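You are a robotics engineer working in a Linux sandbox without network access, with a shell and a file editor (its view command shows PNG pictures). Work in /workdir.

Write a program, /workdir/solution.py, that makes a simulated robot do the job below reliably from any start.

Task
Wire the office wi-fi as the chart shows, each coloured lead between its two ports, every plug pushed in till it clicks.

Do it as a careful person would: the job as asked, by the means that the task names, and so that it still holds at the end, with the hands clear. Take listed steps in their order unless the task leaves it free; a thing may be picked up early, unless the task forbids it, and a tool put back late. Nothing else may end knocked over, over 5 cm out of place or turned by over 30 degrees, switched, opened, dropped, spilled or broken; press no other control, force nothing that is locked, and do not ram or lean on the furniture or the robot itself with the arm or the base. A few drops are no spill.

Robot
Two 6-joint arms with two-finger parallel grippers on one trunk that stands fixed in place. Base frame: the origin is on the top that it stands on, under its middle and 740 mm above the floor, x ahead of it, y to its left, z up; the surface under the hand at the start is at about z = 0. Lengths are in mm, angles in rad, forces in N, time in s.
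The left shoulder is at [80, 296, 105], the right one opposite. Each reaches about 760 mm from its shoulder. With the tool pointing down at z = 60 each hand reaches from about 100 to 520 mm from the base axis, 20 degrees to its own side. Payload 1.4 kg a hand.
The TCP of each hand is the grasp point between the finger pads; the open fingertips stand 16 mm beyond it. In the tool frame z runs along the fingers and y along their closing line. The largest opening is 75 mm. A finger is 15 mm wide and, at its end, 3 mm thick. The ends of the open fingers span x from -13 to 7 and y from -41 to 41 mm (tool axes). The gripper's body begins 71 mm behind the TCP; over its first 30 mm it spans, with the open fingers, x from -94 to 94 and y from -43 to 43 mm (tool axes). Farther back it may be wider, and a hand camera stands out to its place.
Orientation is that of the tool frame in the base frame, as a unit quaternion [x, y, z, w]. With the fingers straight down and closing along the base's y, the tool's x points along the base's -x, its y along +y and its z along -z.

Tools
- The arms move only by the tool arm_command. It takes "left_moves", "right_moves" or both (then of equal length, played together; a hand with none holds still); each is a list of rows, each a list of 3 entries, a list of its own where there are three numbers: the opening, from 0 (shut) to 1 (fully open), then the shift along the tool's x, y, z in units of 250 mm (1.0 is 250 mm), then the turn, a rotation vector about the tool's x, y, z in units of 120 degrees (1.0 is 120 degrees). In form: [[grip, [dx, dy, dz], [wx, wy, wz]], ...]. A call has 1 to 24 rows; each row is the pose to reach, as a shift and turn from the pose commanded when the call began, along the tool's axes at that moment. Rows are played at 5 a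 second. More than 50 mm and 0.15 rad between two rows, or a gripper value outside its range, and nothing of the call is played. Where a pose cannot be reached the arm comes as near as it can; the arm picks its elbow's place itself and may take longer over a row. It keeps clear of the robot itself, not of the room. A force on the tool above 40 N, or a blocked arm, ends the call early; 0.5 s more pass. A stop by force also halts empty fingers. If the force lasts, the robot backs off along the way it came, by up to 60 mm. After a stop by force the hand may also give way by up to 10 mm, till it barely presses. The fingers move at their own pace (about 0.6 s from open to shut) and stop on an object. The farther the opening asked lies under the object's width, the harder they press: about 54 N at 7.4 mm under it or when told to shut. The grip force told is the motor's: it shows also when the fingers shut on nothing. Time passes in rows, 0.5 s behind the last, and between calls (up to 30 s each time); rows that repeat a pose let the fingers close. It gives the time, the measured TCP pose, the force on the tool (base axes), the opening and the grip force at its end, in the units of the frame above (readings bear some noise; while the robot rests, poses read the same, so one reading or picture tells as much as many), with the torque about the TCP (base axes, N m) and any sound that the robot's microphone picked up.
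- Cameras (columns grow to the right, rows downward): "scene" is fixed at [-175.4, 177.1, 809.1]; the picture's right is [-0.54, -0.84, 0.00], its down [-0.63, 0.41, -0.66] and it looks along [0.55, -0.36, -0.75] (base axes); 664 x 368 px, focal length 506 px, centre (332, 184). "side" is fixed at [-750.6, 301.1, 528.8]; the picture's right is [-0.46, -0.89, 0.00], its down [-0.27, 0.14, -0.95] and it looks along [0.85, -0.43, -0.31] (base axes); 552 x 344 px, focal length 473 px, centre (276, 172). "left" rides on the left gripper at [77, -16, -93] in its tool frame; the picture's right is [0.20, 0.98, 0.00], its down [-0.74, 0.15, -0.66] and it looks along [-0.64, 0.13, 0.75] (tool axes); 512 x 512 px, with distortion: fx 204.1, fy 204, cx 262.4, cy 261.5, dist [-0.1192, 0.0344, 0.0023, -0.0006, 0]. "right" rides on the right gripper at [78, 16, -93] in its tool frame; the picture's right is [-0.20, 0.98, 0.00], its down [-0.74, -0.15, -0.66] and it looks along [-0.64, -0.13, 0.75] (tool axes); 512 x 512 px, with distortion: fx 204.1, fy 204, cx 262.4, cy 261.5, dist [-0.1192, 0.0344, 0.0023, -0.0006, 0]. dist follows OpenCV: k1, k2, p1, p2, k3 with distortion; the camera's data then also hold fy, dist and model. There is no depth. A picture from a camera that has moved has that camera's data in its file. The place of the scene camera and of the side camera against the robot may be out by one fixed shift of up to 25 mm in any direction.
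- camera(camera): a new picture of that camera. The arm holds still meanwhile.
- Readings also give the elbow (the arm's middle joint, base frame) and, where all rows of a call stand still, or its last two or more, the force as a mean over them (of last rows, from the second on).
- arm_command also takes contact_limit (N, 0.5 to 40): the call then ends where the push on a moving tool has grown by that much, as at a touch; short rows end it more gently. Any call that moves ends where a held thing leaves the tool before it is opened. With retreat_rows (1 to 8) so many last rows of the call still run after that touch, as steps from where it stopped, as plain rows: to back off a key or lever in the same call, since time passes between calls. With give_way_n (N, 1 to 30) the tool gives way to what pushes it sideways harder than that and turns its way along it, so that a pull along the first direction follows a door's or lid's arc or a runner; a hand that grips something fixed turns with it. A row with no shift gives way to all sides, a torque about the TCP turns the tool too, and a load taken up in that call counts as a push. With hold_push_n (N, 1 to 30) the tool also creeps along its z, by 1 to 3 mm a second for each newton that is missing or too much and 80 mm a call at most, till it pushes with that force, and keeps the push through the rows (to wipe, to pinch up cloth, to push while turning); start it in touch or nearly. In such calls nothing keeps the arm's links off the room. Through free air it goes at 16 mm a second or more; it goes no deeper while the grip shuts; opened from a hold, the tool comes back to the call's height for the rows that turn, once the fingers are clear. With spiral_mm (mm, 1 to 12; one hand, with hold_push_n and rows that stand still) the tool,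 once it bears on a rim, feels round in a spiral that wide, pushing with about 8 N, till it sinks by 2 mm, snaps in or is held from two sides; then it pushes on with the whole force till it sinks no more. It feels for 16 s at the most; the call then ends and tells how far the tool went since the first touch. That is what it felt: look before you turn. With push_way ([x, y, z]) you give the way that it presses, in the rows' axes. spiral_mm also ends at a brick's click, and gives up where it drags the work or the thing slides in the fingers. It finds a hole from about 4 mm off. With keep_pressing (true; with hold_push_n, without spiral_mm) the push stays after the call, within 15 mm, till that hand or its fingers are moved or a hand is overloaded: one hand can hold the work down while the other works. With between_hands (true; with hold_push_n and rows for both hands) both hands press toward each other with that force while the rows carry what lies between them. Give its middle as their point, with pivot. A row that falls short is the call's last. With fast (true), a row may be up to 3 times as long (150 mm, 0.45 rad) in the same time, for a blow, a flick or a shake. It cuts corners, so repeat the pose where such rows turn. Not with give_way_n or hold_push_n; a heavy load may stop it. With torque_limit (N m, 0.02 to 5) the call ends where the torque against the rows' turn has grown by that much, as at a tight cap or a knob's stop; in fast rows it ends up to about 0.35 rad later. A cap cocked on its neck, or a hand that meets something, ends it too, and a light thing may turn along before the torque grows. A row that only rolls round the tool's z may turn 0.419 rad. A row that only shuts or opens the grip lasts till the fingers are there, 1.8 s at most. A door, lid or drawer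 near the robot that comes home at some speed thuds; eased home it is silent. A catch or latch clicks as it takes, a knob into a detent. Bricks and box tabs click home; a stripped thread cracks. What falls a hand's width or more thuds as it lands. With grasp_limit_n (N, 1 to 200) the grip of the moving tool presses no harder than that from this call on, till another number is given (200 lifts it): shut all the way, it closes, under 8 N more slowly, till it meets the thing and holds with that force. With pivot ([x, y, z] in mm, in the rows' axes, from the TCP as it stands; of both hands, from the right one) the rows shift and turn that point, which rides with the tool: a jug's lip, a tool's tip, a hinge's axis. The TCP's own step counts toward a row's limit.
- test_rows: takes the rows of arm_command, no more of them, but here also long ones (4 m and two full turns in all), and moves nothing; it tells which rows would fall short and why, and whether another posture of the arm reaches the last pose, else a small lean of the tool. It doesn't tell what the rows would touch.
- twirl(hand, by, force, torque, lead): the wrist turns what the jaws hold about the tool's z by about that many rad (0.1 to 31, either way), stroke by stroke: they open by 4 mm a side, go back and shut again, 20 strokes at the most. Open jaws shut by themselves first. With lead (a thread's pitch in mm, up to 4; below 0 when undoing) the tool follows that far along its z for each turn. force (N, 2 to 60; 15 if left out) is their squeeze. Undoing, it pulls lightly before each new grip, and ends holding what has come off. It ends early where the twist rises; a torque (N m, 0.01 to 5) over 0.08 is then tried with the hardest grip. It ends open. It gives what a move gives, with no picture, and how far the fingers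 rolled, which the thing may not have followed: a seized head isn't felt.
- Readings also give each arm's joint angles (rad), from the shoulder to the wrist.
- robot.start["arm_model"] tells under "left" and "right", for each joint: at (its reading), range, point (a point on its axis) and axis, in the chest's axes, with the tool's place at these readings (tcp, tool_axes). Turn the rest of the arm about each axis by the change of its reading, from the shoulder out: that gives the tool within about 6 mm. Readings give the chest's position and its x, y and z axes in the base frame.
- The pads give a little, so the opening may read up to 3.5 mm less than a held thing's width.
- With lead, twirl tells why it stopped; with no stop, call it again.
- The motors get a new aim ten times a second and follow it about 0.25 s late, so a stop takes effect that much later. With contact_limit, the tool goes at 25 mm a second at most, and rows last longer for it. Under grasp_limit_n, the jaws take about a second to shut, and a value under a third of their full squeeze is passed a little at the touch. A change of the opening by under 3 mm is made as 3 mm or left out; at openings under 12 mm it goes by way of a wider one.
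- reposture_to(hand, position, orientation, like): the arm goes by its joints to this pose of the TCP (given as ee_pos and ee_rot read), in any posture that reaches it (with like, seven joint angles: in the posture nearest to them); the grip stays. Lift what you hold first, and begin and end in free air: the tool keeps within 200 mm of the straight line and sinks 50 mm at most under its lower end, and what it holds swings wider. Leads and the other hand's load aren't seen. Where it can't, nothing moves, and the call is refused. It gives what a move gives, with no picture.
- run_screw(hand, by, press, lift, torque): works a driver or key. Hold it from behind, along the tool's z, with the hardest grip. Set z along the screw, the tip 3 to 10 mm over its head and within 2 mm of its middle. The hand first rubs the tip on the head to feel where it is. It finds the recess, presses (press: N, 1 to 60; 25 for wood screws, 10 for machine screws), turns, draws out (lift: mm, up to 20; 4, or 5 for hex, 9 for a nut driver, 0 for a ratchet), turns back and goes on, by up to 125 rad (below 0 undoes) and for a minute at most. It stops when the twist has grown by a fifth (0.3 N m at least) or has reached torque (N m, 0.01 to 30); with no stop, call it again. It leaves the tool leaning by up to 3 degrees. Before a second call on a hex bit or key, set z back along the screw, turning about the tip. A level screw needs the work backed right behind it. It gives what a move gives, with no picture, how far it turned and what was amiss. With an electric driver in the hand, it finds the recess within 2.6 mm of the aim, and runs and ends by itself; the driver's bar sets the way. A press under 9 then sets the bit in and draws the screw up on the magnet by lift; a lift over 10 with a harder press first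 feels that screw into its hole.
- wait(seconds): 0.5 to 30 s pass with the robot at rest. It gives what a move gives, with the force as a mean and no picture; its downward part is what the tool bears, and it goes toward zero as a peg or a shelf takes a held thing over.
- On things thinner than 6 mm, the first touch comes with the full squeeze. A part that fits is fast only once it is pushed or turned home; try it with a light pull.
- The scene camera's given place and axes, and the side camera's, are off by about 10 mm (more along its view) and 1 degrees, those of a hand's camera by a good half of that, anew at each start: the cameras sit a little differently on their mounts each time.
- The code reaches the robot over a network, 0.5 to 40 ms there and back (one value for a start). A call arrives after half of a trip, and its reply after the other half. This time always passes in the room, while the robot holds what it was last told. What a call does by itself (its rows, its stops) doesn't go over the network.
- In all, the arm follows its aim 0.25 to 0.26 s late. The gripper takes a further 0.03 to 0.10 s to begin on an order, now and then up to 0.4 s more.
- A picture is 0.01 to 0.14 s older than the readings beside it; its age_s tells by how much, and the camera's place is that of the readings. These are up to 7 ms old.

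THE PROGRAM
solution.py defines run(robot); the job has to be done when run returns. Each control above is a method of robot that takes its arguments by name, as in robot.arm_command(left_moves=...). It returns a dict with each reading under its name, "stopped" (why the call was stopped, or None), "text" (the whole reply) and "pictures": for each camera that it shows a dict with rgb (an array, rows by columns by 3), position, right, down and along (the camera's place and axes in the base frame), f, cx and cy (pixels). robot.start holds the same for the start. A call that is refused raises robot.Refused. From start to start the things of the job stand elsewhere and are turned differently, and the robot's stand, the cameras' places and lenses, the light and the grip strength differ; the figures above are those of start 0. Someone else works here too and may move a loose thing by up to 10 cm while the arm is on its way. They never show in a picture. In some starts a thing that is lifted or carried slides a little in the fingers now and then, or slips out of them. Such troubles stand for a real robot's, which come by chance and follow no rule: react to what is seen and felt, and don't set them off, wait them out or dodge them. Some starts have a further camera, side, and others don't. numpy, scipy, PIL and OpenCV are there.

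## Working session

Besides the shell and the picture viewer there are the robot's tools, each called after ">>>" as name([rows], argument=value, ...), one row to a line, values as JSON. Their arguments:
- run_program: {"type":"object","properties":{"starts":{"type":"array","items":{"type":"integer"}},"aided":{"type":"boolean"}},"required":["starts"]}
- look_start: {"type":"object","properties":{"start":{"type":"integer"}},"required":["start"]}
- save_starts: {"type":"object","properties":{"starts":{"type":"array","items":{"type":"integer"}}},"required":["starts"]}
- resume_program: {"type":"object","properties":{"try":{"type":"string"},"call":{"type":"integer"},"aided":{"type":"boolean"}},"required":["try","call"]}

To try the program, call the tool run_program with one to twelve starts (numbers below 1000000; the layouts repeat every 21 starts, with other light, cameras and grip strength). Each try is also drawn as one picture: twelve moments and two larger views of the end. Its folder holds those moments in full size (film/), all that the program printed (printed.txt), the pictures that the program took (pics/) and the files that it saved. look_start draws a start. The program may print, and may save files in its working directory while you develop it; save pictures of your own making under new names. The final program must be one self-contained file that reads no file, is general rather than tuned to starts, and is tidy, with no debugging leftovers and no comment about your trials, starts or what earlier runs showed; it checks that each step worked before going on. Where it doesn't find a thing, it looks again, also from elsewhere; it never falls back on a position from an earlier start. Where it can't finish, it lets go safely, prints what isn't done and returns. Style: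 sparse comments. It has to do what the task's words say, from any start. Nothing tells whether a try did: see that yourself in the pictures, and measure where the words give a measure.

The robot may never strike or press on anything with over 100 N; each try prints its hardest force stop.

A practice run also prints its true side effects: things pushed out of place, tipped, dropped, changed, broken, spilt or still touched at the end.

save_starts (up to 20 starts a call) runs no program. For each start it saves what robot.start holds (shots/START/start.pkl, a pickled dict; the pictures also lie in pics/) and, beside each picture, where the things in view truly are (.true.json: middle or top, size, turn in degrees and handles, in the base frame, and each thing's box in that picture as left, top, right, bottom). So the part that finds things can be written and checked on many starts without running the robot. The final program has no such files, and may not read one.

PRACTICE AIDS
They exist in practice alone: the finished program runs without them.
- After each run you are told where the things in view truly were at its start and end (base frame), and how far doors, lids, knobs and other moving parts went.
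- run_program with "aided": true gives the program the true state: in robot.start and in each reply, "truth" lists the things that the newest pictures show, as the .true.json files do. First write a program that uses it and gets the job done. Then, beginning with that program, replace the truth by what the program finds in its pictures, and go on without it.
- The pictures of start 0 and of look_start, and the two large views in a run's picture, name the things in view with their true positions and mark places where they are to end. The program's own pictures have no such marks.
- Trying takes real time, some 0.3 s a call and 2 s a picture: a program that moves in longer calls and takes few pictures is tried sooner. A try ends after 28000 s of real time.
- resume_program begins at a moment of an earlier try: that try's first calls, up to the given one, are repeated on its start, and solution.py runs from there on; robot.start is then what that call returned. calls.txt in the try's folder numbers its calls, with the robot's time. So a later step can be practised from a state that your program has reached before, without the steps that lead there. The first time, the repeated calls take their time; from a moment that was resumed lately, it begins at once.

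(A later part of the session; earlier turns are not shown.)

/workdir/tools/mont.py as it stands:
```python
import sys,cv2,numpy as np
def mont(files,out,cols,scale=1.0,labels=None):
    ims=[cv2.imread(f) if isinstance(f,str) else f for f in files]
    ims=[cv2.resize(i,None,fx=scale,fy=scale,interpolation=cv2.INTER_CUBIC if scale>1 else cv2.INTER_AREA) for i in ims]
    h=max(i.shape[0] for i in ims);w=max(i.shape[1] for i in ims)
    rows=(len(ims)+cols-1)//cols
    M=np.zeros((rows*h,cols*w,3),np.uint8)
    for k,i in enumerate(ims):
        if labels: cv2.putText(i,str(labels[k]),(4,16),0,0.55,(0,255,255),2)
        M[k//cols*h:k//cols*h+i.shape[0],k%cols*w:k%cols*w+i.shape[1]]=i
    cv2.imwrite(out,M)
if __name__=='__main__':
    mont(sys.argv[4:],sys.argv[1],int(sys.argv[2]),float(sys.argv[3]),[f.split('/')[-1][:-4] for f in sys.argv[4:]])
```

View /workdir/view/m0.png

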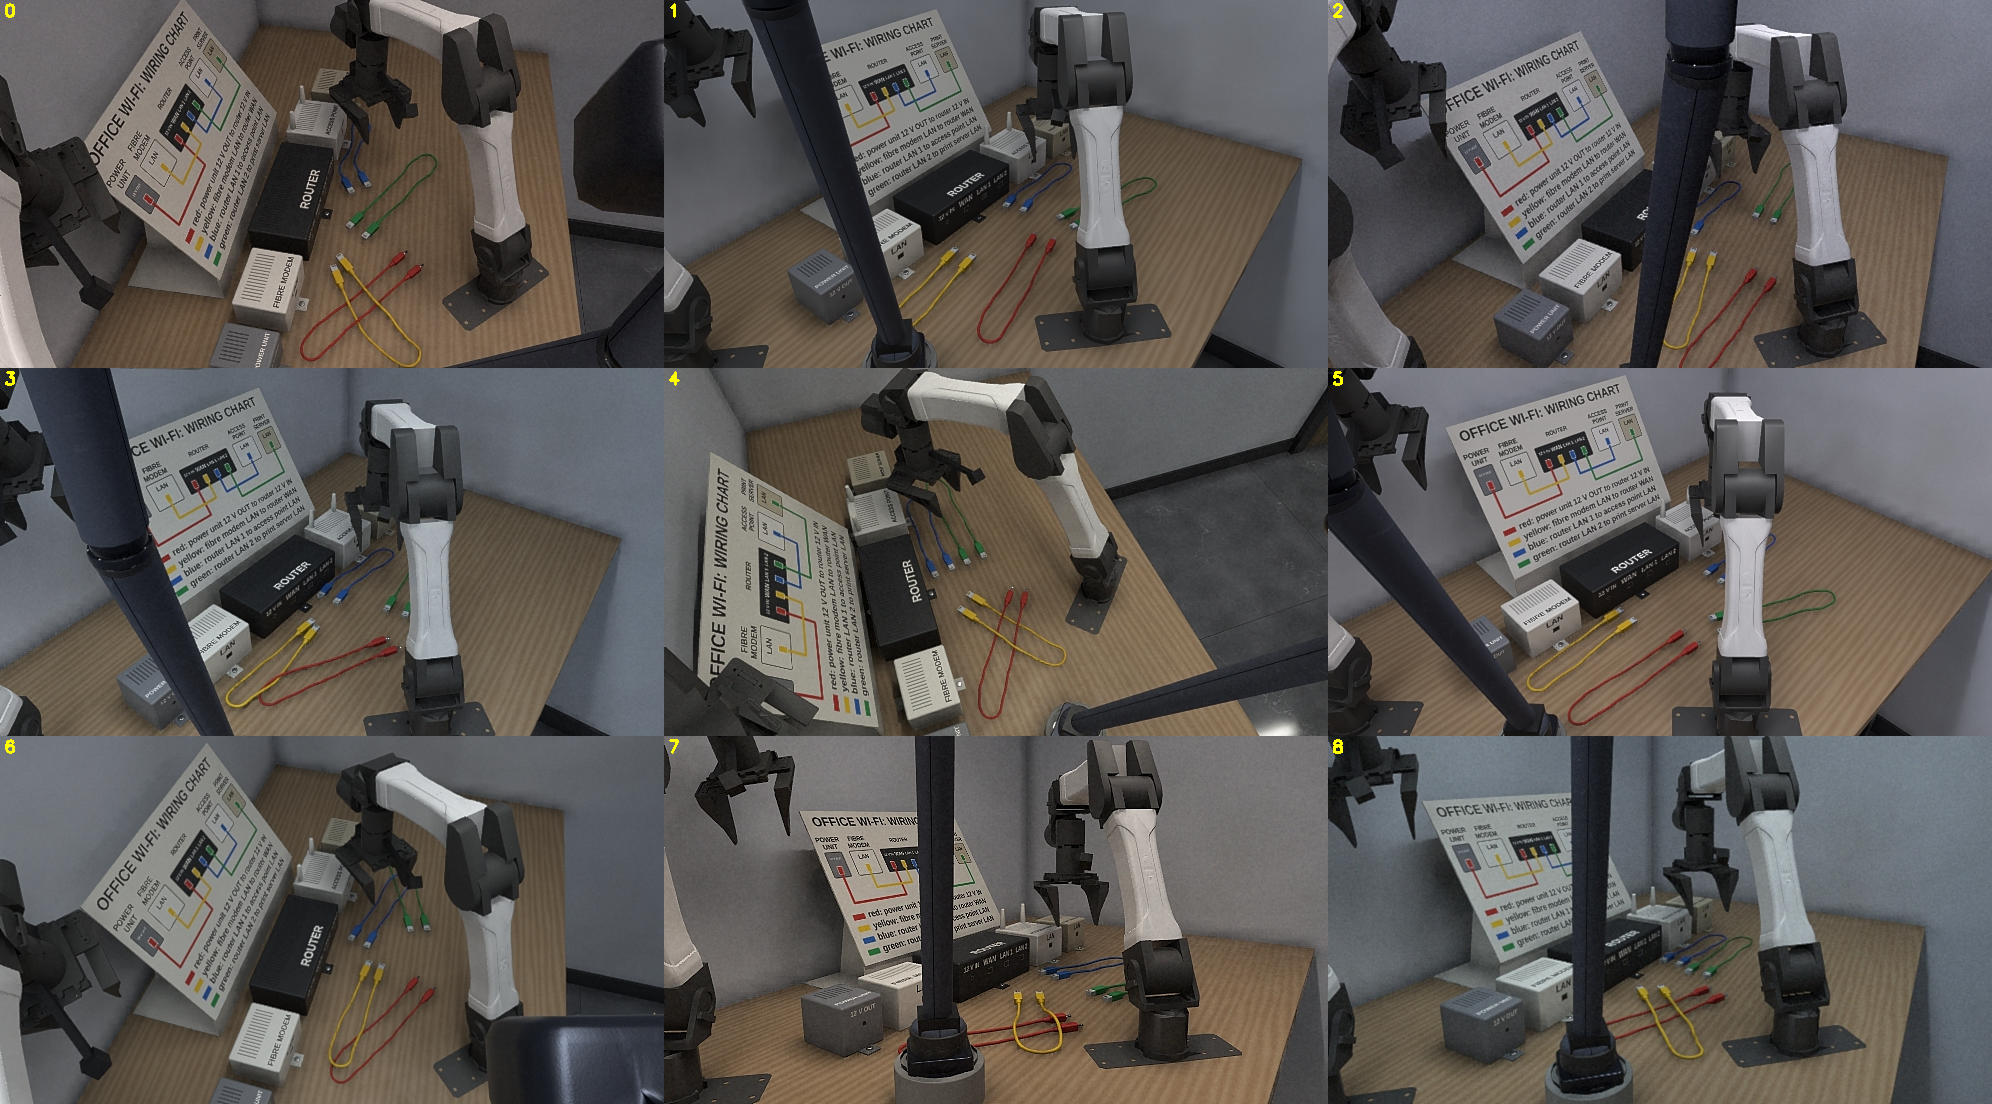

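View /workdir/view/m1.png

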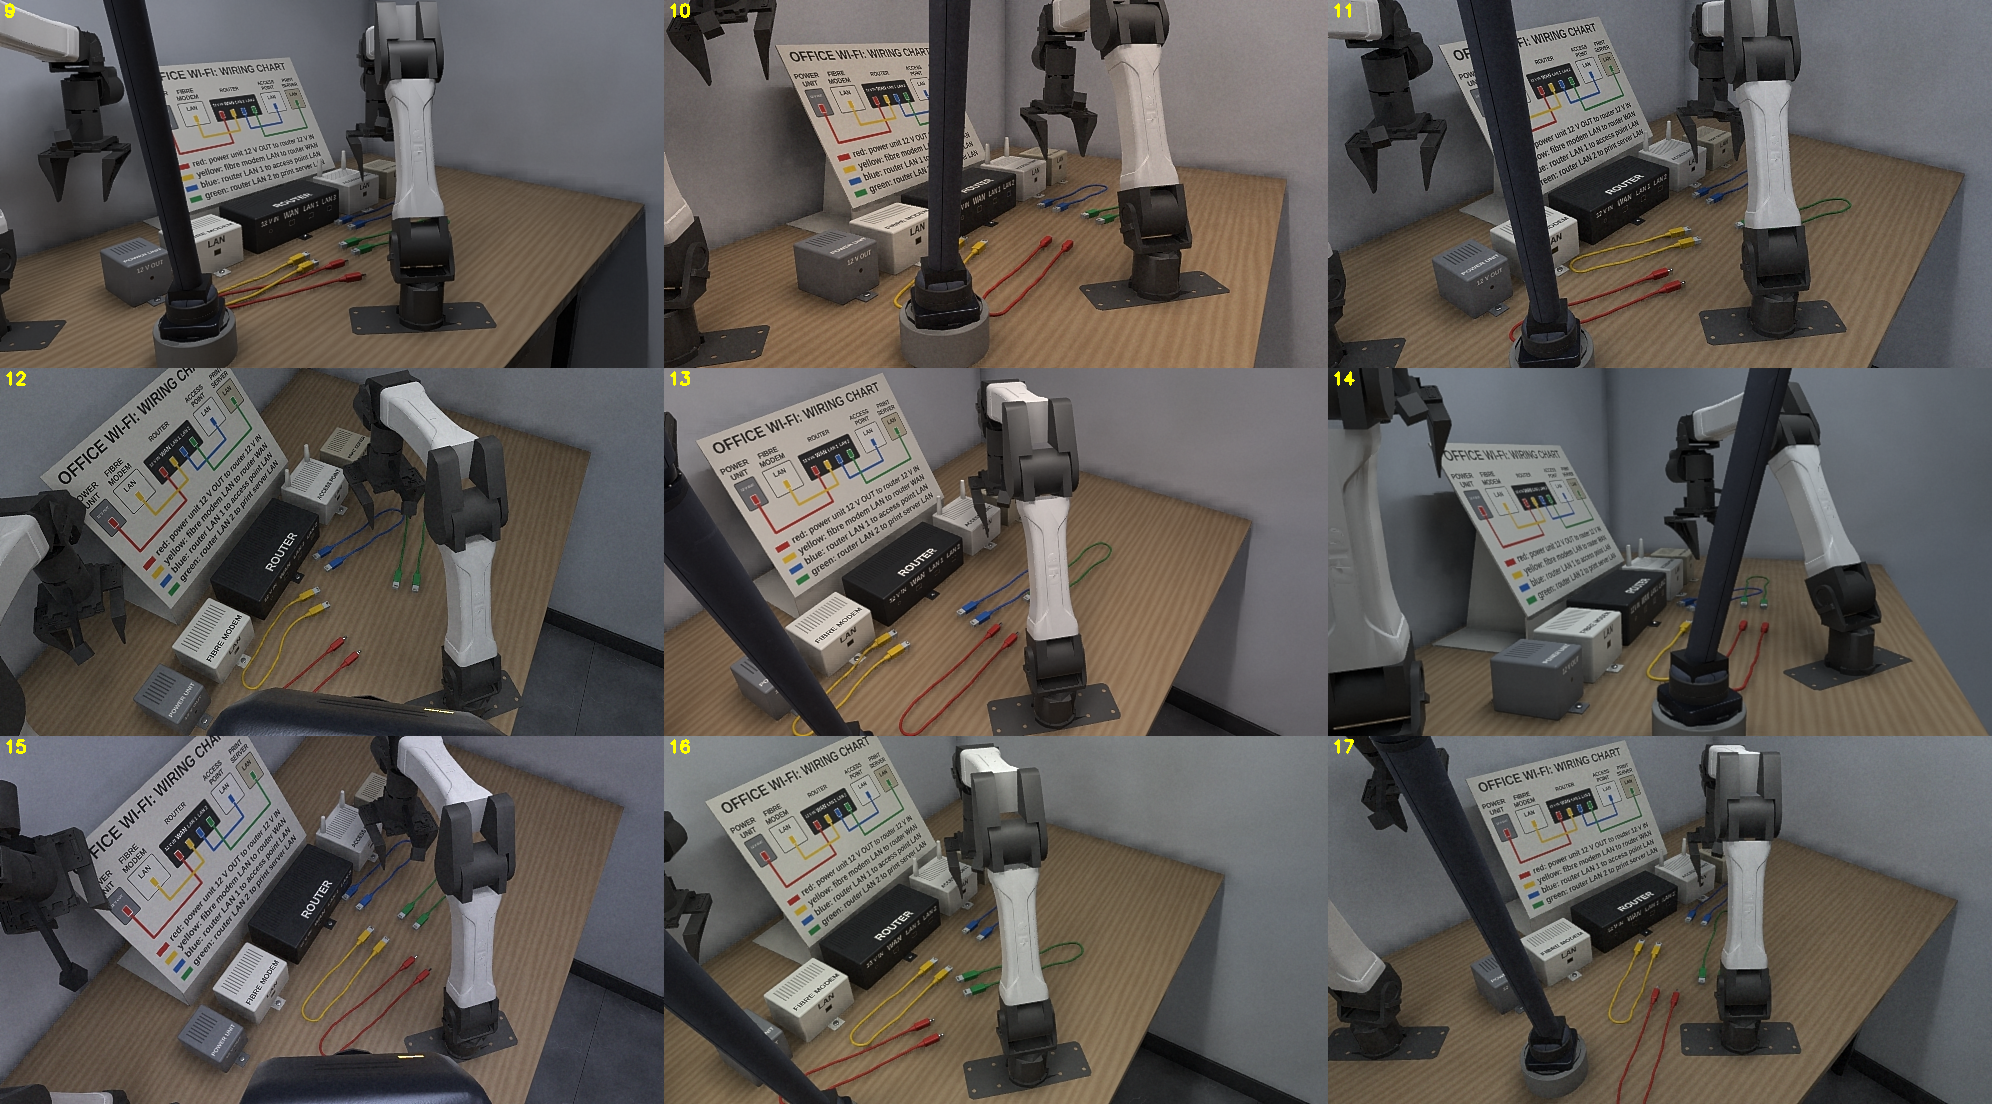

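```bash
cd /workdir; python3 -c "
import json,glob
for i in range(21):
    seen={}
    for f in glob.glob(f'shots/{i}/pics/*.true.json'):
        for t in json.load(open(f))['things']:
            seen[(t['name'],tuple(t['centre']))]=t
    print(i,end=' ')
    for k in sorted(seen):
        t=seen[k]
        if 'lead' in k[0]: continue
        print(k[0][:1], [int(v) for v in k[1]], int(t['yaw']), t['tilt'],end=' | ')
    print()
"
python3 -c "
import sys;sys.path.insert(0,'tools')
from mont import *
r=[0,1,2,3,4,5]
mont([f'shots/{i}/pics/000_right.png' for i in r],f'view/m0.png',3,1.25,list(r))
"
```

```text
0 b [394, -252, 6] 80 90 | b [400, -214, 6] 80 90 | g [279, -189, 6] 17 90 | g [315, -178, 6] 17 90 | r [162, -197, 6] -173 90 | r [200, -191, 6] -170 90 | w [519, 33, 163] -42 0 | y [228, -77, 6] -104 88 | y [241, -104, 7] -91 87 | 
1 b [386, -242, 6] 57 90 | b [407, -210, 6] 57 90 | g [312, -334, 6] 29 90 | g [346, -316, 6] 29 90 | r [254, -262, 6] -122 90 | r [274, -230, 6] -122 90 | w [532, 14, 163] -44 0 | y [225, -104, 6] -127 90 | y [248, -74, 6] -127 90 | 
2 b [376, -210, 6] 49 90 | b [401, -182, 6] 49 90 | g [367, -379, 6] 46 90 | g [393, -352, 6] 46 90 | r [188, -277, 6] -142 90 | r [218, -254, 6] -142 90 | w [505, 54, 163] -43 0 | y [271, -199, 6] -122 90 | y [291, -166, 6] -122 90 | 
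3 b [380, -217, 6] 51 90 | b [404, -187, 6] 51 90 | g [323, -342, 6] 54 90 | g [345, -311, 6] 54 90 | r [219, -277, 6] -164 90 | r [245, -263, 6] -163 90 | w [541, 17, 163] -45 0 | y [281, -140, 6] -128 90 | y [302, -131, 6] -138 90 | 
4 b [369, -224, 6] 54 90 | b [392, -194, 6] 54 90 | g [322, -281, 6] 51 90 | g [346, -251, 6] 51 90 | r [186, -211, 7] -168 87 | r [215, -201, 7] -172 87 | w [498, 46, 163] -47 0 | y [269, -168, 6] -99 90 | y [269, -130, 7] -101 86 | 
5 b [415, -314, 6] 49 90 | b [440, -285, 6] 49 90 | g [264, -309, 6] 21 90 | g [299, -295, 6] 21 90 | r [215, -234, 6] -138 90 | r [243, -209, 6] -138 90 | w [541, 17, 163] -45 0 | y [267, -112, 6] -134 90 | y [294, -85, 6] -134 90 | 
6 b [379, -254, 6] 32 90 | b [411, -235, 6] 29 90 | g [361, -378, 6] 66 90 | g [377, -346, 7] 69 87 | r [211, -277, 6] -162 90 | r [247, -265, 6] -160 90 | w [541, 17, 163] -45 0 | y [297, -220, 6] -139 90 | y [318, -201, 6] -142 90 | 
7 b [391, -265, 6] 24 90 | b [426, -250, 6] 24 90 | g [257, -317, 6] 26 90 | g [291, -301, 6] 26 90 | r [144, -197, 6] -171 90 | r [182, -191, 6] -171 90 | w [541, 17, 163] -45 0 | y [273, -189, 6] -100 90 | y [280, -152, 6] -100 90 | 
8 b [400, -247, 6] 41 90 | b [428, -222, 6] 41 90 | g [333, -279, 6] 45 90 | g [360, -252, 6] 45 90 | r [220, -246, 6] -157 90 | r [255, -232, 6] -157 90 | w [541, 17, 163] -45 0 | y [266, -167, 7] -89 87 | y [272, -129, 6] -90 88 | 
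9 b [406, -249, 6] 40 90 | b [435, -225, 6] 40 90 | g [285, -246, 6] 32 90 | g [317, -226, 6] 32 90 | r [177, -216, 6] -163 90 | r [228, -193, 6] -150 90 | w [560, -5, 163] -46 0 | y [222, -141, 7] -133 87 | y [254, -126, 6] -136 90 | 
10 b [408, -298, 6] 36 90 | b [438, -276, 6] 36 90 | g [322, -355, 6] 24 90 | g [356, -340, 6] 24 90 | r [220, -236, 6] -132 90 | r [246, -208, 6] -132 90 | w [537, 19, 163] -45 0 | y [248, -93, 6] -126 90 | y [270, -62, 6] -126 90 | 
11 b [428, -308, 6] 37 90 | b [458, -285, 6] 37 90 | g [286, -357, 6] 20 90 | g [322, -344, 6] 20 90 | r [150, -172, 6] -158 90 | r [185, -158, 6] -158 90 | w [549, 0, 163] -41 0 | y [269, -218, 6] -163 90 | y [306, -207, 6] -163 90 | 
12 b [403, -186, 6] 20 90 | b [438, -173, 6] 19 90 | g [312, -325, 6] 60 90 | g [331, -292, 6] 57 90 | r [197, -147, 6] -157 90 | r [232, -132, 6] -157 90 | w [575, 50, 163] -45 0 | y [312, -119, 6] -168 90 | y [349, -111, 6] -168 90 | 
13 b [275, -224, 6] 33 90 | b [307, -204, 6] 33 90 | g [294, -358, 6] 38 90 | g [324, -335, 6] 38 90 | r [211, -265, 6] -139 90 | r [239, -240, 6] -139 90 | w [541, 17, 163] -45 0 | y [223, -66, 6] -146 90 | y [254, -45, 6] -146 90 | 
14 b [398, -256, 6] 10 90 | b [437, -256, 6] 15 90 | g [348, -383, 6] 49 90 | g [377, -356, 6] 49 88 | r [237, -292, 6] -137 90 | r [265, -266, 6] -137 90 | w [537, 12, 163] -45 0 | y [281, -199, 6] -138 90 | y [309, -174, 6] -138 90 | 
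15 b [392, -225, 6] 34 90 | b [423, -204, 6] 35 90 | g [316, -323, 6] 33 90 | g [348, -302, 6] 33 90 | r [198, -279, 6] -154 90 | r [232, -263, 6] -154 90 | w [469, 72, 163] -46 0 | y [281, -220, 6] -145 90 | y [312, -198, 6] -145 90 | 
16 b [394, -301, 6] 41 90 | b [423, -276, 6] 41 90 | g [243, -254, 6] 13 90 | g [280, -245, 6] 13 90 | r [146, -156, 6] -162 90 | r [182, -145, 6] -162 90 | w [578, -31, 163] -42 0 | y [293, -195, 6] -139 90 | y [322, -170, 6] -139 90 | 
17 b [404, -279, 6] 65 90 | b [420, -245, 6] 65 90 | g [209, -289, 6] 80 90 | g [215, -252, 6] 80 90 | r [151, -195, 6] -105 90 | r [160, -158, 6] -105 90 | w [541, 17, 163] -45 0 | y [291, -161, 6] -106 90 | y [301, -125, 6] -106 90 | 
18 b [353, -244, 6] 37 90 | b [381, -217, 6] 37 90 | g [372, -367, 6] 55 90 | g [398, -340, 7] 57 87 | r [209, -255, 6] -132 90 | r [234, -227, 6] -132 90 | w [560, 5, 163] -45 0 | y [204, -112, 6] -151 90 | y [237, -93, 6] -151 90 | 
19 b [454, -248, 6] 12 90 | b [492, -240, 6] 12 90 | g [307, -291, 6] 27 90 | g [341, -274, 6] 27 90 | r [230, -212, 6] -163 90 | r [266, -201, 6] -163 90 | w [503, 115, 163] -46 0 | y [274, -69, 6] -159 90 | y [309, -55, 6] -159 90 | 
20 b [355, -241, 6] 52 90 | b [379, -211, 6] 52 90 | g [324, -336, 6] 26 90 | g [358, -319, 6] 26 90 | r [225, -285, 6] -131 90 | r [250, -257, 6] -131 90 | w [533, 28, 163] -43 0 | y [205, -75, 6] -147 90 | y [237, -54, 6] -147 90 | 
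```

View /workdir/view/m0.png

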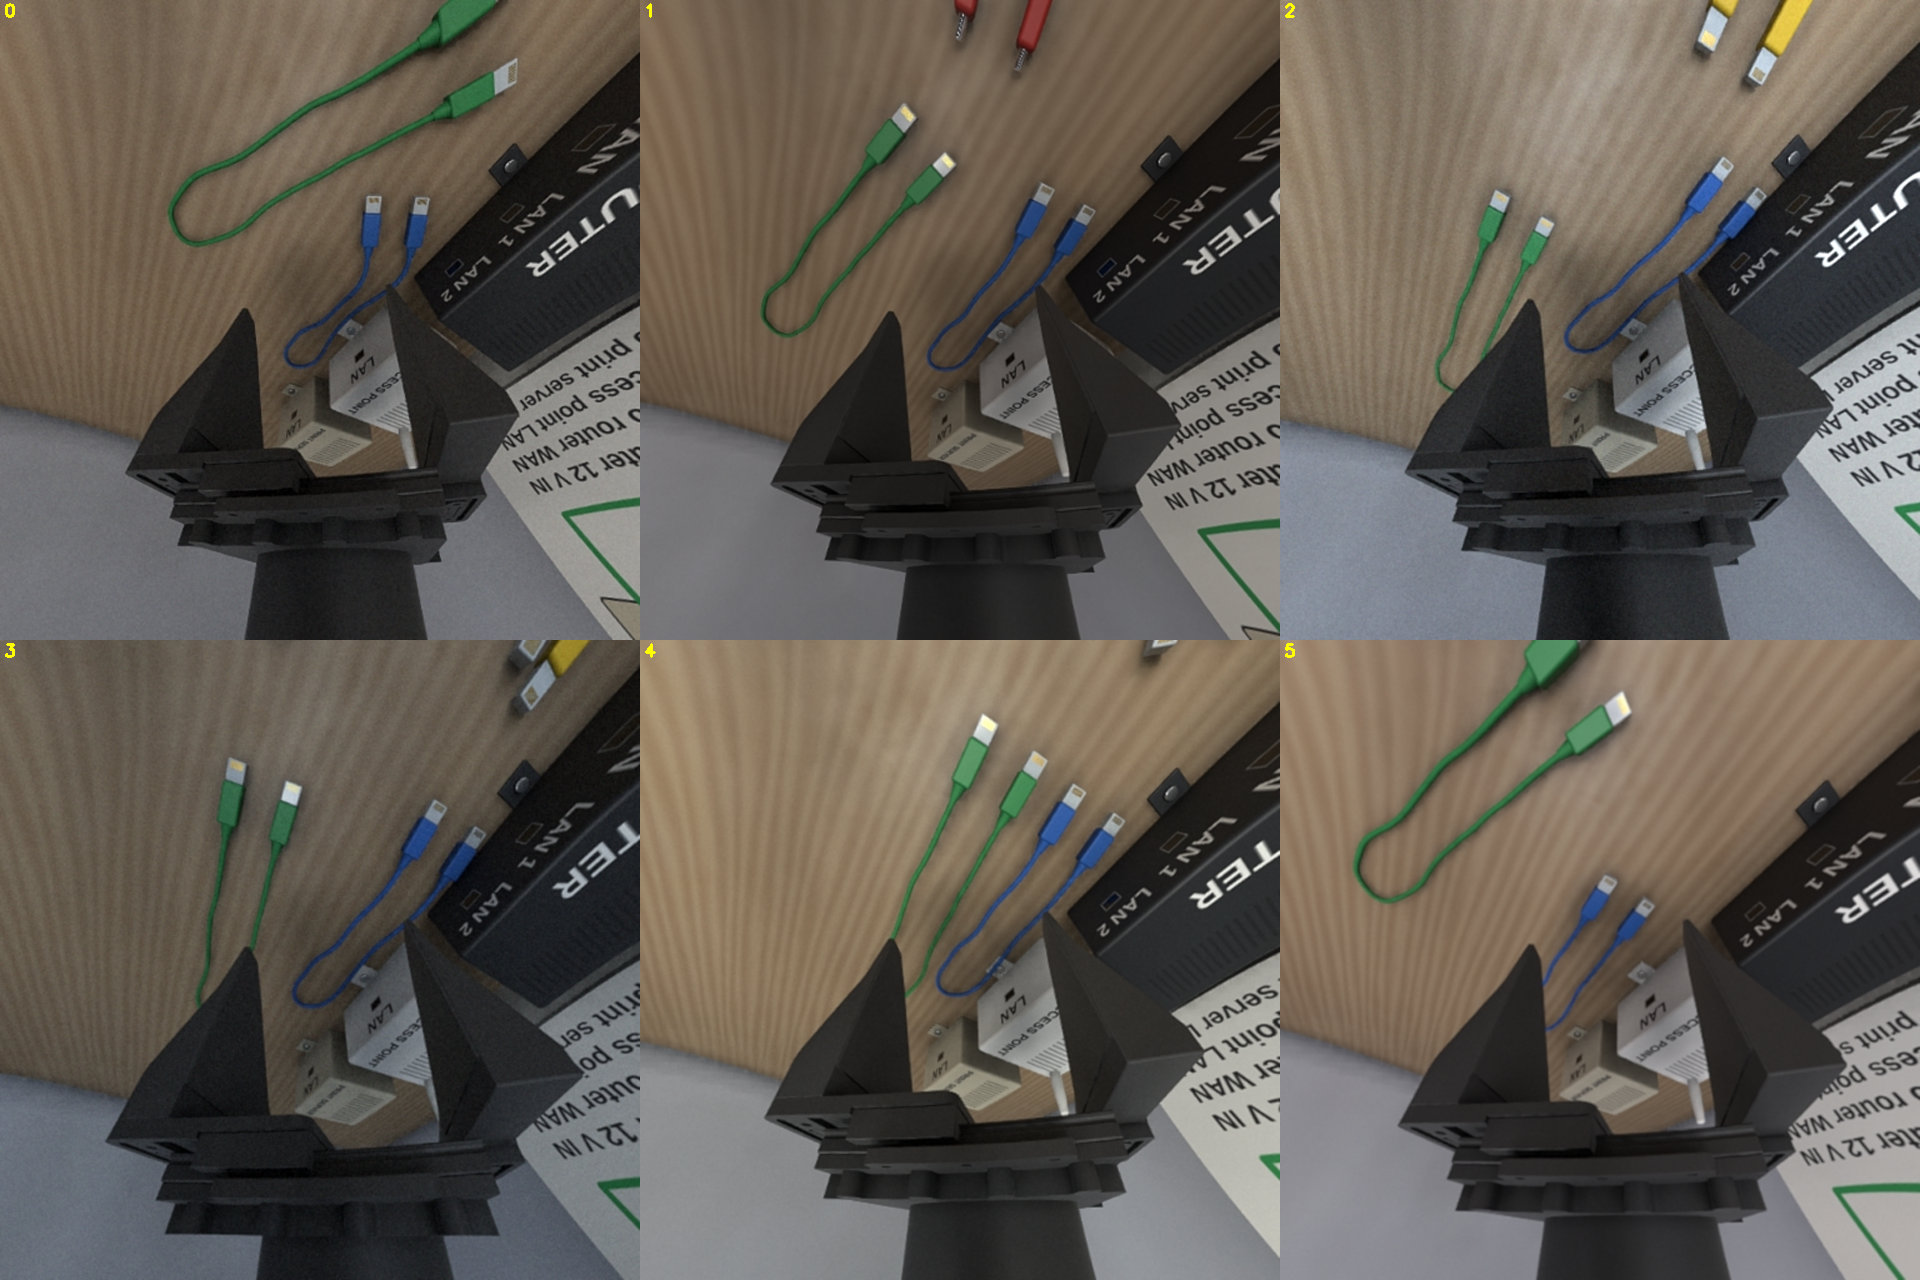

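```bash
cd /workdir; mkdir -p src; cat > src/x_base.py <<'E'
import numpy as np, cv2, pickle, time
from scipy.spatial.transform import Rotation as Rot

def pose_of(r, hand='right'):
    T=np.eye(4); T[:3,:3]=Rot.from_quat(r[hand+'_ee_rot']).as_matrix(); T[:3,3]=r[hand+'_ee_pos']; return T
def down(p, yaw, pitch=0.0):
    T=np.eye(4); T[:3,:3]=Rot.from_euler('z',yaw,degrees=True).as_matrix()@Rot.from_euler('y',180-pitch,degrees=True).as_matrix(); T[:3,3]=p; return T
class X:
    def __init__(s,robot):
        s.robot=robot; s.r=robot.start; s.grip=1.0; s.log=[]; s.cmd=pose_of(s.r)
        s.keep('start',robot.start)
    def keep(s,tag,r):
        s.log.append((tag,r))
    def rows(s,D,n):
        rv=Rot.from_matrix(D[:3,:3]).as_rotvec()
        return [[s.grip,list(D[:3,3]*k/n/250),list(rv*k/n/np.radians(120))] for k in range(1,n+1)]
    def go(s,T,step=30,tag='go',hold=0,**kw):
        D=np.linalg.inv(s.cmd)@T
        ang=np.linalg.norm(Rot.from_matrix(D[:3,:3]).as_rotvec())
        n=int(max(1,np.ceil(np.linalg.norm(D[:3,3])/step),np.ceil(ang/0.14)))
        if n+hold>24:
            H=np.eye(4); H[:3,3]=D[:3,3]/2; H[:3,:3]=Rot.from_rotvec(Rot.from_matrix(D[:3,:3]).as_rotvec()/2).as_matrix()
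            s.go(s.cmd@H,step,**kw); return s.go(T,step,tag,hold,**kw)
        rows=s.rows(D,n); rows+= [rows[-1]]*hold
        t=time.time()
        s.r=s.robot.arm_command(right_moves=rows,**kw)
        s.cmd=T.copy()
        M=pose_of(s.r); E=np.linalg.inv(T)@M
        print(tag,'t',s.r['clock'],'pos',M[:3,3].round(1),'err',(M[:3,3]-T[:3,3]).round(1),np.degrees(Rot.from_matrix(E[:3,:3]).as_rotvec()).round(2),'F',s.r['right_force'],'w',s.r['right_width'],s.r['stopped'],list(s.r['pictures']),round(time.time()-t,2))
        s.keep(tag,s.r)
        return s.r
    def pic(s,tag='pic',cam='right'):
        r=s.robot.camera(camera=cam); s.keep(tag,r); return r
    def save(s):
        out=[]
        for tag,r in s.log:
            d={k:r[k] for k in r if k!='pictures'}
            d['pictures']={c:dict(p) for c,p in r['pictures'].items()}
            out.append((tag,d))
        pickle.dump(out,open('log.pkl','wb'))
E
cat > src/x1.py <<'E'
def run(robot):
    x=X(robot)
    print(dir(robot))
    r=x.go(down([330,-300,170],20))
    print(r['text']); print(list(r.keys()))
    r=x.pic(); print(r['text']); print(list(r.keys()))
    for p in ([480,-380,150],[380,-280,150],[290,-190,150],[220,-90,150],[160,-20,150]):
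        x.go(down(p,45)); x.pic()
    for p in ([160,-20,60],[220,-90,60],[300,-150,60],[380,-220,60],[460,-310,60],[520,-380,60]):
        x.go(down(p,45)); x.pic()
    x.go(down([400,-300,150],45))
    x.grip=0.18
    x.go(x.cmd,hold=3); x.pic()
    x.save()
E
cat src/x_base.py src/x1.py > solution.py
```

```text
(no output)
```

>>> run_program(starts=[0], aided=true)

```text
start 0: the program ran to its end; ended at 20 s after 27 calls; force stops 0; side effects: none; picture: runs/003_start0/film.png
truly, at the start (base frame, mm): red lead middle [160.0, -60.0, 4.0]; red plug middle [162.0, -197.0, 6.0], turned -173.0 degrees; red plug middle [200.0, -191.0, 6.0], turned -170.0 degrees; yellow lead middle [118.0, -87.0, 5.0]; yellow plug middle [241.0, -104.0, 7.0], turned -91.0 degrees; yellow plug middle [228.0, -77.0, 6.0], turned -104.0 degrees; blue lead middle [488.0, -296.0, 3.0]; blue plug middle [394.0, -252.0, 6.0], turned 80.0 degrees; blue plug middle [400.0, -214.0, 6.0], turned 80.0 degrees; green lead middle [337.0, -316.0, 3.0]; green plug middle [279.0, -189.0, 6.0], turned 17.0 degrees; green plug middle [315.0, -178.0, 6.0], turned 17.0 degrees; wiring chart middle [519.0, 33.0, 163.0], turned -42.0 degrees
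truly, at the end (base frame, mm): red lead middle [160.0, -60.0, 4.0]; red plug middle [162.0, -197.0, 6.0], turned -173.0 degrees; red plug middle [200.0, -191.0, 6.0], turned -170.0 degrees; yellow lead middle [118.0, -87.0, 5.0]; yellow plug middle [241.0, -104.0, 7.0], turned -91.0 degrees; yellow plug middle [228.0, -77.0, 6.0], turned -104.0 degrees; blue lead middle [488.0, -296.0, 3.0]; blue plug middle [394.0, -252.0, 6.0], turned 80.0 degrees; blue plug middle [400.0, -214.0, 6.0], turned 80.0 degrees; green lead middle [337.0, -316.0, 3.0]; green plug middle [279.0, -189.0, 6.0], turned 17.0 degrees; green plug middle [315.0, -178.0, 6.0], turned 17.0 degrees; wiring chart middle [519.0, 33.0, 163.0], turned -42.0 degrees
1, 0.185]
left_elbow: [34.9, 304.0, 364.9]
right_ee_pos: [333.1, -300.6, 169.3]
right_ee_rot: [-0.172, 0.985, -0.001, 0.002]
right_force: [1.8, 0.0, 0.7]
right_torque: [0.03, -0.02, -0.02]
right_width: 75.0
right_finger_force: 0.1
right_joint angles: [0.047, 0.175, 0.0, 1.457, 1.506, 1.573, -0.298]
right_elbow: [126.0, -296.9, 365.0]
right joints allow a turn about the tool's z of: [2.443, -1.745]
chest position: [-0.0, -0.1, 104.9]
chest axes: [[1.0, 0.0, 0.0], [0.0, 1.0, 0.0], [0.0, 0.0, 1.0]]
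['stopped', 'text', 'clock', 'left_ee_pos', 'left_ee_rot', 'left_force', 'left_torque', 'left_width', 'left_finger_force', 'left_joint angles', 'left_elbow', 'right_ee_pos', 'right_ee_rot', 'right_force', 'right_torque', 'right_width', 'right_finger_force', 'right_joint angles', 'right_elbow', "right joints allow a turn about the tool's z of", 'chest position', 'chest axes', 'truth', 'pictures']
taken
['stopped', 'text', 'taken', 'truth', 'pictures']
go t 2.3 pos [ 388.4 -330.5  161.3] err [-91.6  49.5  11.3] [ 0.39 -0.34 15.45] F [-4.9, 0.7, -3.0] w 75.0 None [] 1.04
go t 3.9 pos [ 316.9 -206.5  158.5] err [-63.1  73.5   8.5] [-0.36 -0.03 15.34] F [3.1, 1.5, 2.6] w 75.0 None [] 1.51
go t 5.5 pos [252.  -97.6 160. ] err [-38.   92.4  10. ] [-0.34 -0.39 15.45] F [0.3, -0.7, -0.7] w 75.0 None [] 1.4
go t 7.0 pos [219.   -4.1 158.7] err [-1.  85.9  8.7] [-0.44 -0.43 15.34] F [0.7, 0.8, 0.3] w 75.0 None [] 1.43
go t 8.0 pos [208.3  15.6 156. ] err [48.3 35.6  6. ] [-0.46 -0.69 15.45] F [-1.5, -2.0, -0.8] w 75.0 None [] 0.87
go t 9.3 pos [207.3  16.8  89.6] err [47.3 36.8 29.6] [-1.77 -1.73 15.2 ] F [1.9, 0.7, 13.8] w 74.8 None [] 1.25
go t 10.7 pos [238.8 -28.   81.5] err [18.8 62.  21.5] [-10.03  -4.65  15.15] F [0.0, 7.6, 8.6] w 75.0 None [] 1.49
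go t 12.1 pos [ 311.8 -141.8   63.8] err [11.8  8.2  3.8] [-0.77 -1.44 15.34] F [-1.4, -1.6, -0.6] w 75.0 None [] 1.24
go t 13.4 pos [ 371.7 -233.8   65.5] err [ -8.3 -13.8   5.5] [-0.12 -0.92 15.34] F [-2.7, -0.9, -1.0] w 75.0 None [] 1.2
go t 15.0 pos [ 422.8 -343.6   63.3] err [-37.2 -33.6   3.3] [ 0.33 -0.49 15.34] F [-4.4, 1.9, -0.7] w 75.0 None [] 1.33
go t 16.4 pos [ 463.2 -427.    63.6] err [-56.8 -47.    3.6] [ 0.33 -0.49 15.45] F [-4.0, 1.2, -0.9] w 75.0 None [] 1.59
go t 18.1 pos [ 369.  -320.5  152.5] err [-31.  -20.5   2.5] [-0.05 -0.77 15.34] F [4.1, -1.1, 1.7] w 75.0 None [] 1.88
go t 19.9 pos [ 368.9 -320.6  152.4] err [-31.1 -20.6   2.4] [ 1.00e-02 -6.20e-01  1.52e+01] F [1.6, -0.5, 0.6] w 13.2 None [] 1.48
```

```bash
cd /workdir; ls runs/003_start0 runs/003_start0/pics | head -50; cat runs/003_start0/calls.txt | head -8; head -12 runs/003_start0/printed.txt; python3 -c "
import pickle
L=pickle.load(open('runs/003_start0/log.pkl','rb'))
print(L[3][1]['text']); print(L[2][1]['pictures']['right'].keys()); 
print([ (t['name']) for t in L[2][1]['truth']])
"
```

```text
runs/003_start0:
calls.txt
film
film.png
log.pkl
pics
printed.txt
solution.py

runs/003_start0/pics:
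000_left.json
000_left.png
000_right.json
000_right.png
000_scene.json
000_scene.png
000_side.json
000_side.png
002_right.json
002_right.png
004_right.json
004_right.png
006_right.json
006_right.png
009_right.json
009_right.png
011_right.json
011_right.png
013_right.json
013_right.png
015_right.json
015_right.png
018_right.json
018_right.png
020_right.json
020_right.png
022_right.json
022_right.png
024_right.json
024_right.png
027_right.json
027_right.png
030_right.json
030_right.png
1 1.2 s arm_command
2 1.2 s camera
3 2.3 s arm_command
4 2.4 s camera
5 3.9 s arm_command
6 3.9 s camera
7 5.5 s arm_command
8 5.5 s camera
['Refused', '__class__', '__delattr__', '__dict__', '__dir__', '__doc__', '__eq__', '__firstlineno__', '__format__', '__ge__', '__getattr__', '__getattribute__', '__getstate__', '__gt__', '__hash__', '__init__', '__init_subclass__', '__le__', '__lt__', '__module__', '__ne__', '__new__', '__reduce__', '__reduce_ex__', '__repr__', '__setattr__', '__sizeof__', '__static_attributes__', '__str__', '__subclasshook__', '__weakref__', '_answer', '_n', 'start']
go t 1.2 pos [ 333.1 -300.6  169.3] err [ 3.1 -0.6 -0.7] [ 0.15 -0.21  0.19] F [1.8, 0.0, 0.7] w 75.0 None [] 1.11
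clock: 1.2
left_ee_pos: [300.3, 242.5, 293.4]
left_ee_rot: [0.0, 0.969, -0.063, 0.238]
left_force: [-0.1, 0.0, -0.2]
left_torque: [0.03, 0.05, -0.01]
left_width: 75.0
left_finger_force: 0.2
left_joint angles: [0.175, -0.171, 0.0, 1.297, 1.52, 1.531, 0.185]
left_elbow: [34.9, 304.0, 364.9]
right_ee_pos: [333.1, -300.6, 169.3]
clock: 2.3
left_ee_pos: [300.3, 242.5, 293.4]
left_ee_rot: [0.0, 0.969, -0.063, 0.238]
left_force: [0.5, -0.6, -0.4]
left_torque: [-0.02, 0.03, 0.03]
left_width: 75.0
left_finger_force: 0.1
left_joint angles: [0.175, -0.171, 0.0, 1.297, 1.52, 1.531, 0.185]
left_elbow: [34.9, 304.0, 364.9]
right_ee_pos: [388.4, -330.5, 161.3]
right_ee_rot: [-0.255, 0.967, -0.002, 0.004]
right_force: [-4.9, 0.7, -3.0]
right_torque: [-0.01, -0.05, -0.04]
right_width: 75.0
right_finger_force: 0.0
right_joint angles: [-0.023, 0.379, 0.0, 1.227, 1.527, 1.573, -0.541]
right_elbow: [177.0, -303.3, 350.0]
right hand out of reach, approached as far as the arm can: row 3 (row 3: joint 4 at its end (1 is at the shoulder); short by 20.0 mm and 0.052 rad)
right joints allow a turn about the tool's z of: [0.349, -1.396]
chest position: [-0.0, -0.1, 104.9]
chest axes: [[1.0, 0.0, 0.0], [0.0, 1.0, 0.0], [0.0, 0.0, 1.0]]
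dict_keys(['position', 'right', 'down', 'along', 'f', 'cx', 'cy', 'fy', 'dist', 'model', 'age_s', 'rgb'])
['red lead', 'red plug', 'red plug', 'yellow lead', 'yellow plug', 'yellow plug', 'blue lead', 'blue plug', 'blue plug', 'green lead', 'green plug', 'green plug', 'wiring chart']
```

```bash
cd /workdir; python3 tools/mont.py view/m0.png 3 1.25 runs/003_start0/pics/0{06,09,11,20,22,30}_right.png
```

```text
(no output)
```

View /workdir/view/m0.png

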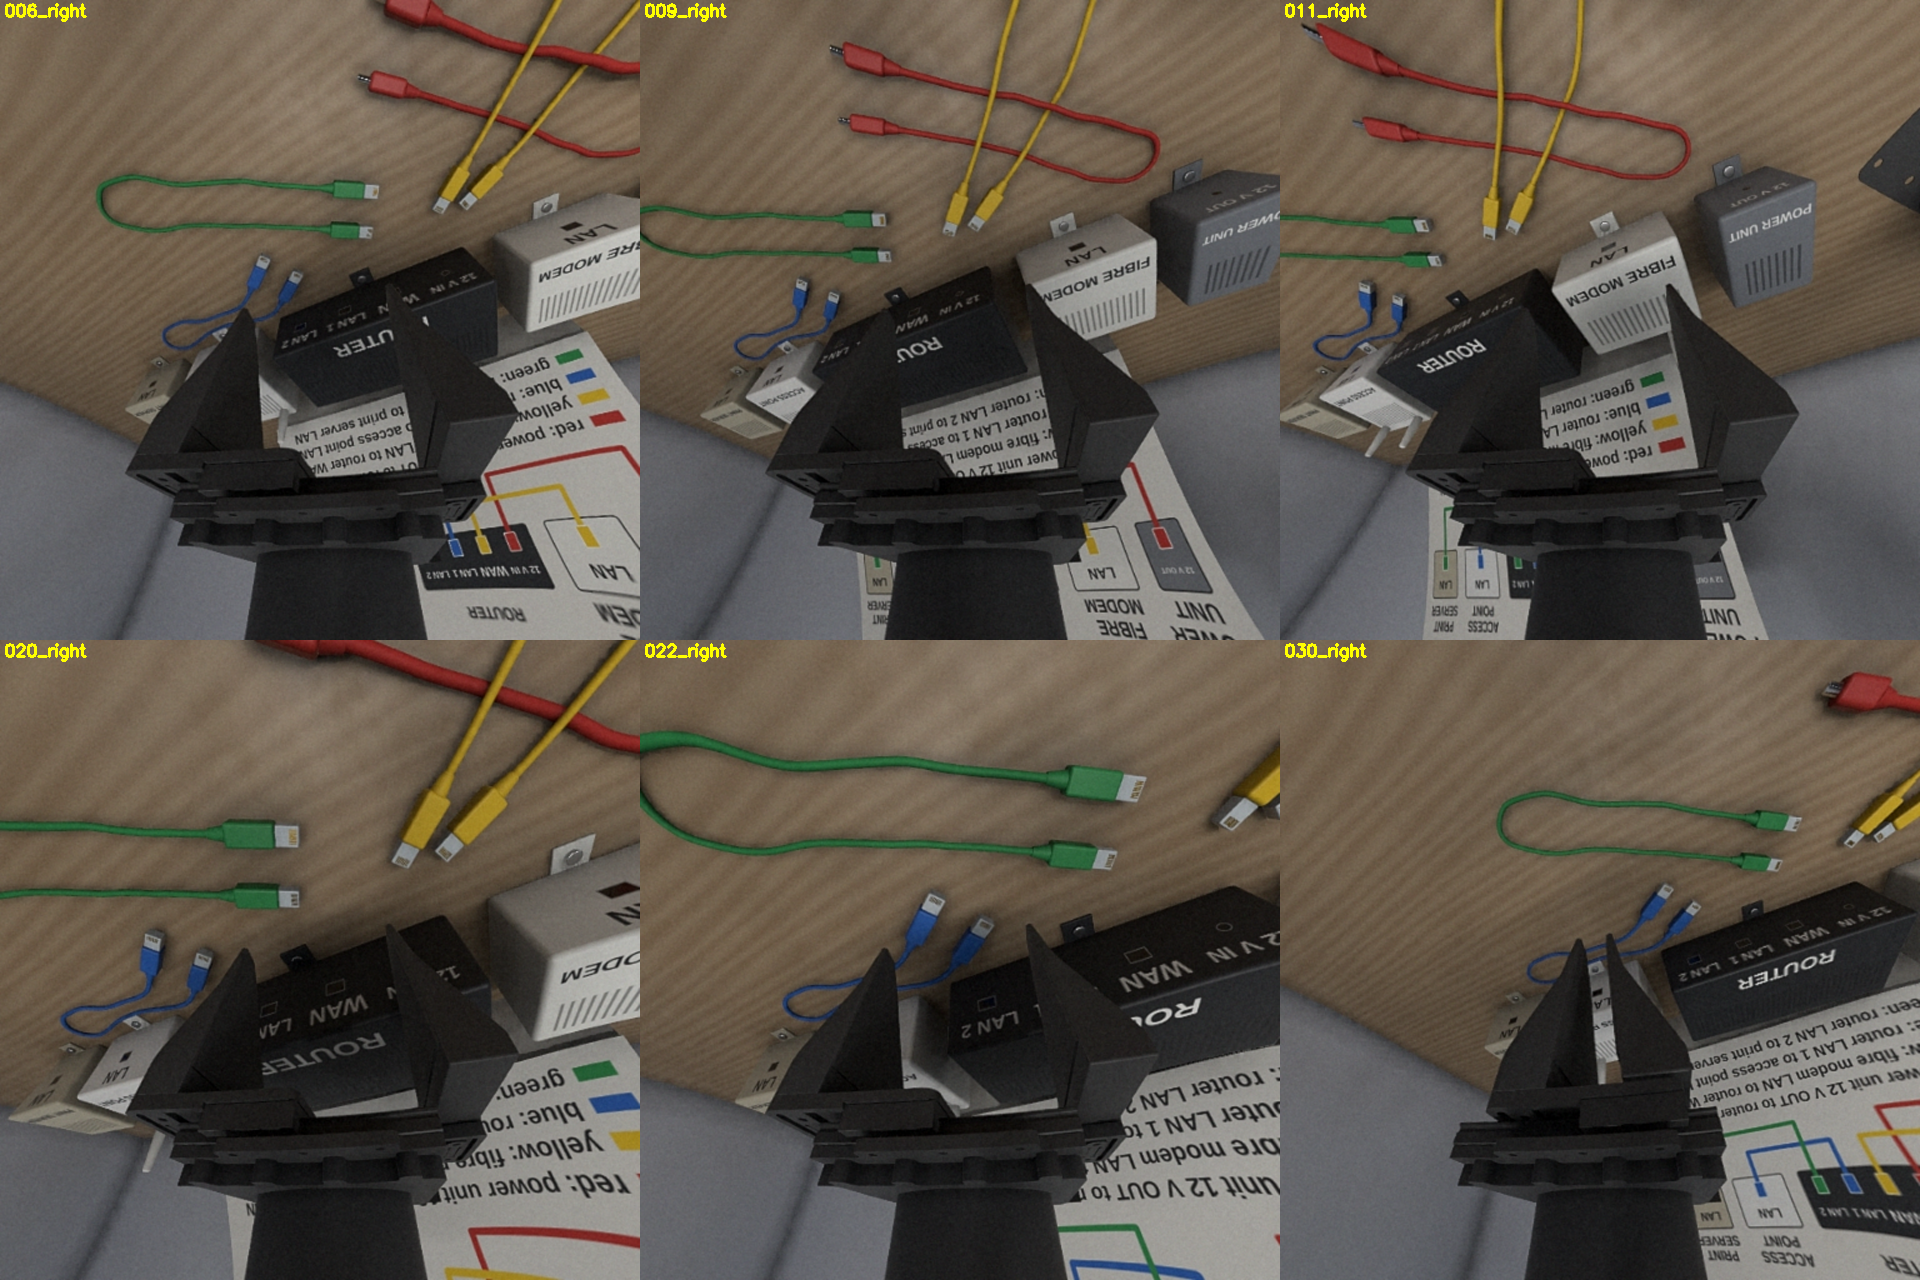

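```bash
cd /workdir; cat > src/kin.py <<'E'
import numpy as np
from scipy.spatial.transform import Rotation as Rot
def rotm(v): return Rot.from_rotvec(v).as_matrix()
def rotv(R): return Rot.from_matrix(R).as_rotvec()
class Kin:
    def __init__(s,start,hand='right'):
        m=start['arm_model'][hand]; s.idx=[i for i,a in enumerate(m['axis']) if np.linalg.norm(a)>0.5]
        C=np.array(start['chest axes']).T; c=np.array(start['chest position'])
        s.at=np.array(m['at'])[s.idx]; s.lim=np.array(m['range'])[s.idx]
        s.pt=np.array(m['point'])[s.idx]@C.T+c; s.ax=np.array(m['axis'])[s.idx]@C.T
        s.ax/=np.linalg.norm(s.ax,axis=1)[:,None]
        s.T0=np.eye(4); s.T0[:3,:3]=Rot.from_matrix(C@np.array(m['tool_axes']).T).as_matrix(); s.T0[:3,3]=C@m['tcp']+c
    def fk(s,q,jac=False):
        A=np.eye(4); P=[];W=[]
        for i in range(6):
            P.append(A[:3,:3]@s.pt[i]+A[:3,3]); W.append(A[:3,:3]@s.ax[i])
            R=rotm(s.ax[i]*(q[i]-s.at[i])); B=np.eye(4); B[:3,:3]=R; B[:3,3]=s.pt[i]-R@s.pt[i]; A=A@B
        T=A@s.T0
        if not jac: return T
        P=np.array(P);W=np.array(W)
        return T,np.vstack([np.cross(W,T[:3,3]-P).T,W.T])
    def ik(s,T,q=None):
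        q=np.array(s.at if q is None else q,float)
        for _ in range(60):
            M,J=s.fk(q,True); e=np.r_[T[:3,3]-M[:3,3],200*rotv(T[:3,:3]@M[:3,:3].T)]; J[3:]*=200
            if np.linalg.norm(e)<0.02: return q
            d=np.linalg.solve(J.T@J+25*np.eye(6),J.T@e); q=q+d*min(1,0.5/np.abs(d).max())
        return None
    def margin(s,q): return np.minimum(q-s.lim[:,0],s.lim[:,1]-q)
E
python3 - <<'E'
import sys,pickle;sys.path.insert(0,'src')
from kin import *; from x_base import *
np.set_printoptions(suppress=True,precision=2,linewidth=200)
L=pickle.load(open('runs/003_start0/log.pkl','rb'))
k=Kin(L[0][1])
for t,r in L[:12]:
    if 'right_ee_pos' in r:
        q=np.array(r['right_joint angles'])[k.idx]; T=k.fk(q); M=pose_of(r)
        print(T[:3,3]-M[:3,3],np.degrees(rotv(T[:3,:3]@M[:3,:3].T)))
print(k.pt,k.ax)
for z in (17,40,80,120,160,220):
  for pitch in (-20,-10,0,10,20,30,45):
    ok=[]
    for r in range(100,760,10):
        q=k.ik(down([60+r,-300,z],0,pitch))
        if q is not None and k.margin(q).min()>0.02: ok.append(r)
    print(z,pitch,(ok[0],ok[-1],len(ok)) if ok else None)
print(down([0,0,0],0,30))
E
```

```text
[ 0.04 -0.04 -0.04] [ 0.09  0.02 -0.01]
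[0.25 0.02 0.04] [-0.04  0.03 -0.05]
[ 0.02 -0.21 -0.36] [-0.03  0.01  0.13]
[ 0.3  -0.31  0.25] [ 0.1  -0.15  0.02]
[ 0.14  0.19 -0.29] [-0.04  0.02  0.07]
[-0.36 -0.13 -0.16] [-0.04  0.04  0.02]
[-0.31 -0.01 -0.25] [0.01 0.08 0.08]
[[  60.  -300.1   64. ]
 [  80.  -299.9  104.9]
 [ 198.2 -299.1  341. ]
 [ 449.9 -297.2  357.4]
 [ 486.8 -297.   282. ]
 [ 446.1 -297.2  248.1]] [[ 0.    0.    1.  ]
 [-0.01  1.    0.  ]
 [-0.01  1.    0.  ]
 [-0.01  1.    0.  ]
 [-1.   -0.01  0.03]
 [-0.03  0.   -1.  ]]
17 -20 (100, 350, 26)
17 -10 (100, 410, 32)
17 0 (100, 460, 37)
17 10 (100, 510, 42)
17 20 (100, 550, 46)
17 30 (100, 590, 50)
17 45 (130, 660, 54)
40 -20 (100, 330, 24)
40 -10 (100, 390, 30)
40 0 (100, 450, 36)
40 10 (100, 500, 41)
40 20 (100, 540, 45)
40 30 (100, 590, 50)
40 45 (120, 650, 54)
80 -20 (100, 280, 19)
80 -10 (100, 350, 26)
80 0 (100, 420, 33)
80 10 (100, 480, 39)
80 20 (100, 520, 43)
80 30 (100, 570, 48)
80 45 (100, 640, 55)
120 -20 None
120 -10 (100, 290, 20)
120 0 (100, 380, 29)
120 10 (100, 450, 36)
120 20 (100, 500, 41)
120 30 (100, 550, 46)
120 45 (100, 620, 53)
160 -20 None
160 -10 None
160 0 (140, 310, 18)
160 10 (100, 410, 32)
160 20 (100, 480, 39)
160 30 (100, 530, 44)
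160 45 (100, 600, 51)
220 -20 None
220 -10 None
220 0 None
220 10 None
220 20 (150, 410, 27)
220 30 (110, 480, 38)
220 45 (100, 560, 47)
[[-0.87  0.    0.5   0.  ]
 [ 0.    1.    0.    0.  ]
 [-0.5   0.   -0.87  0.  ]
 [ 0.    0.    0.    1.  ]]
```

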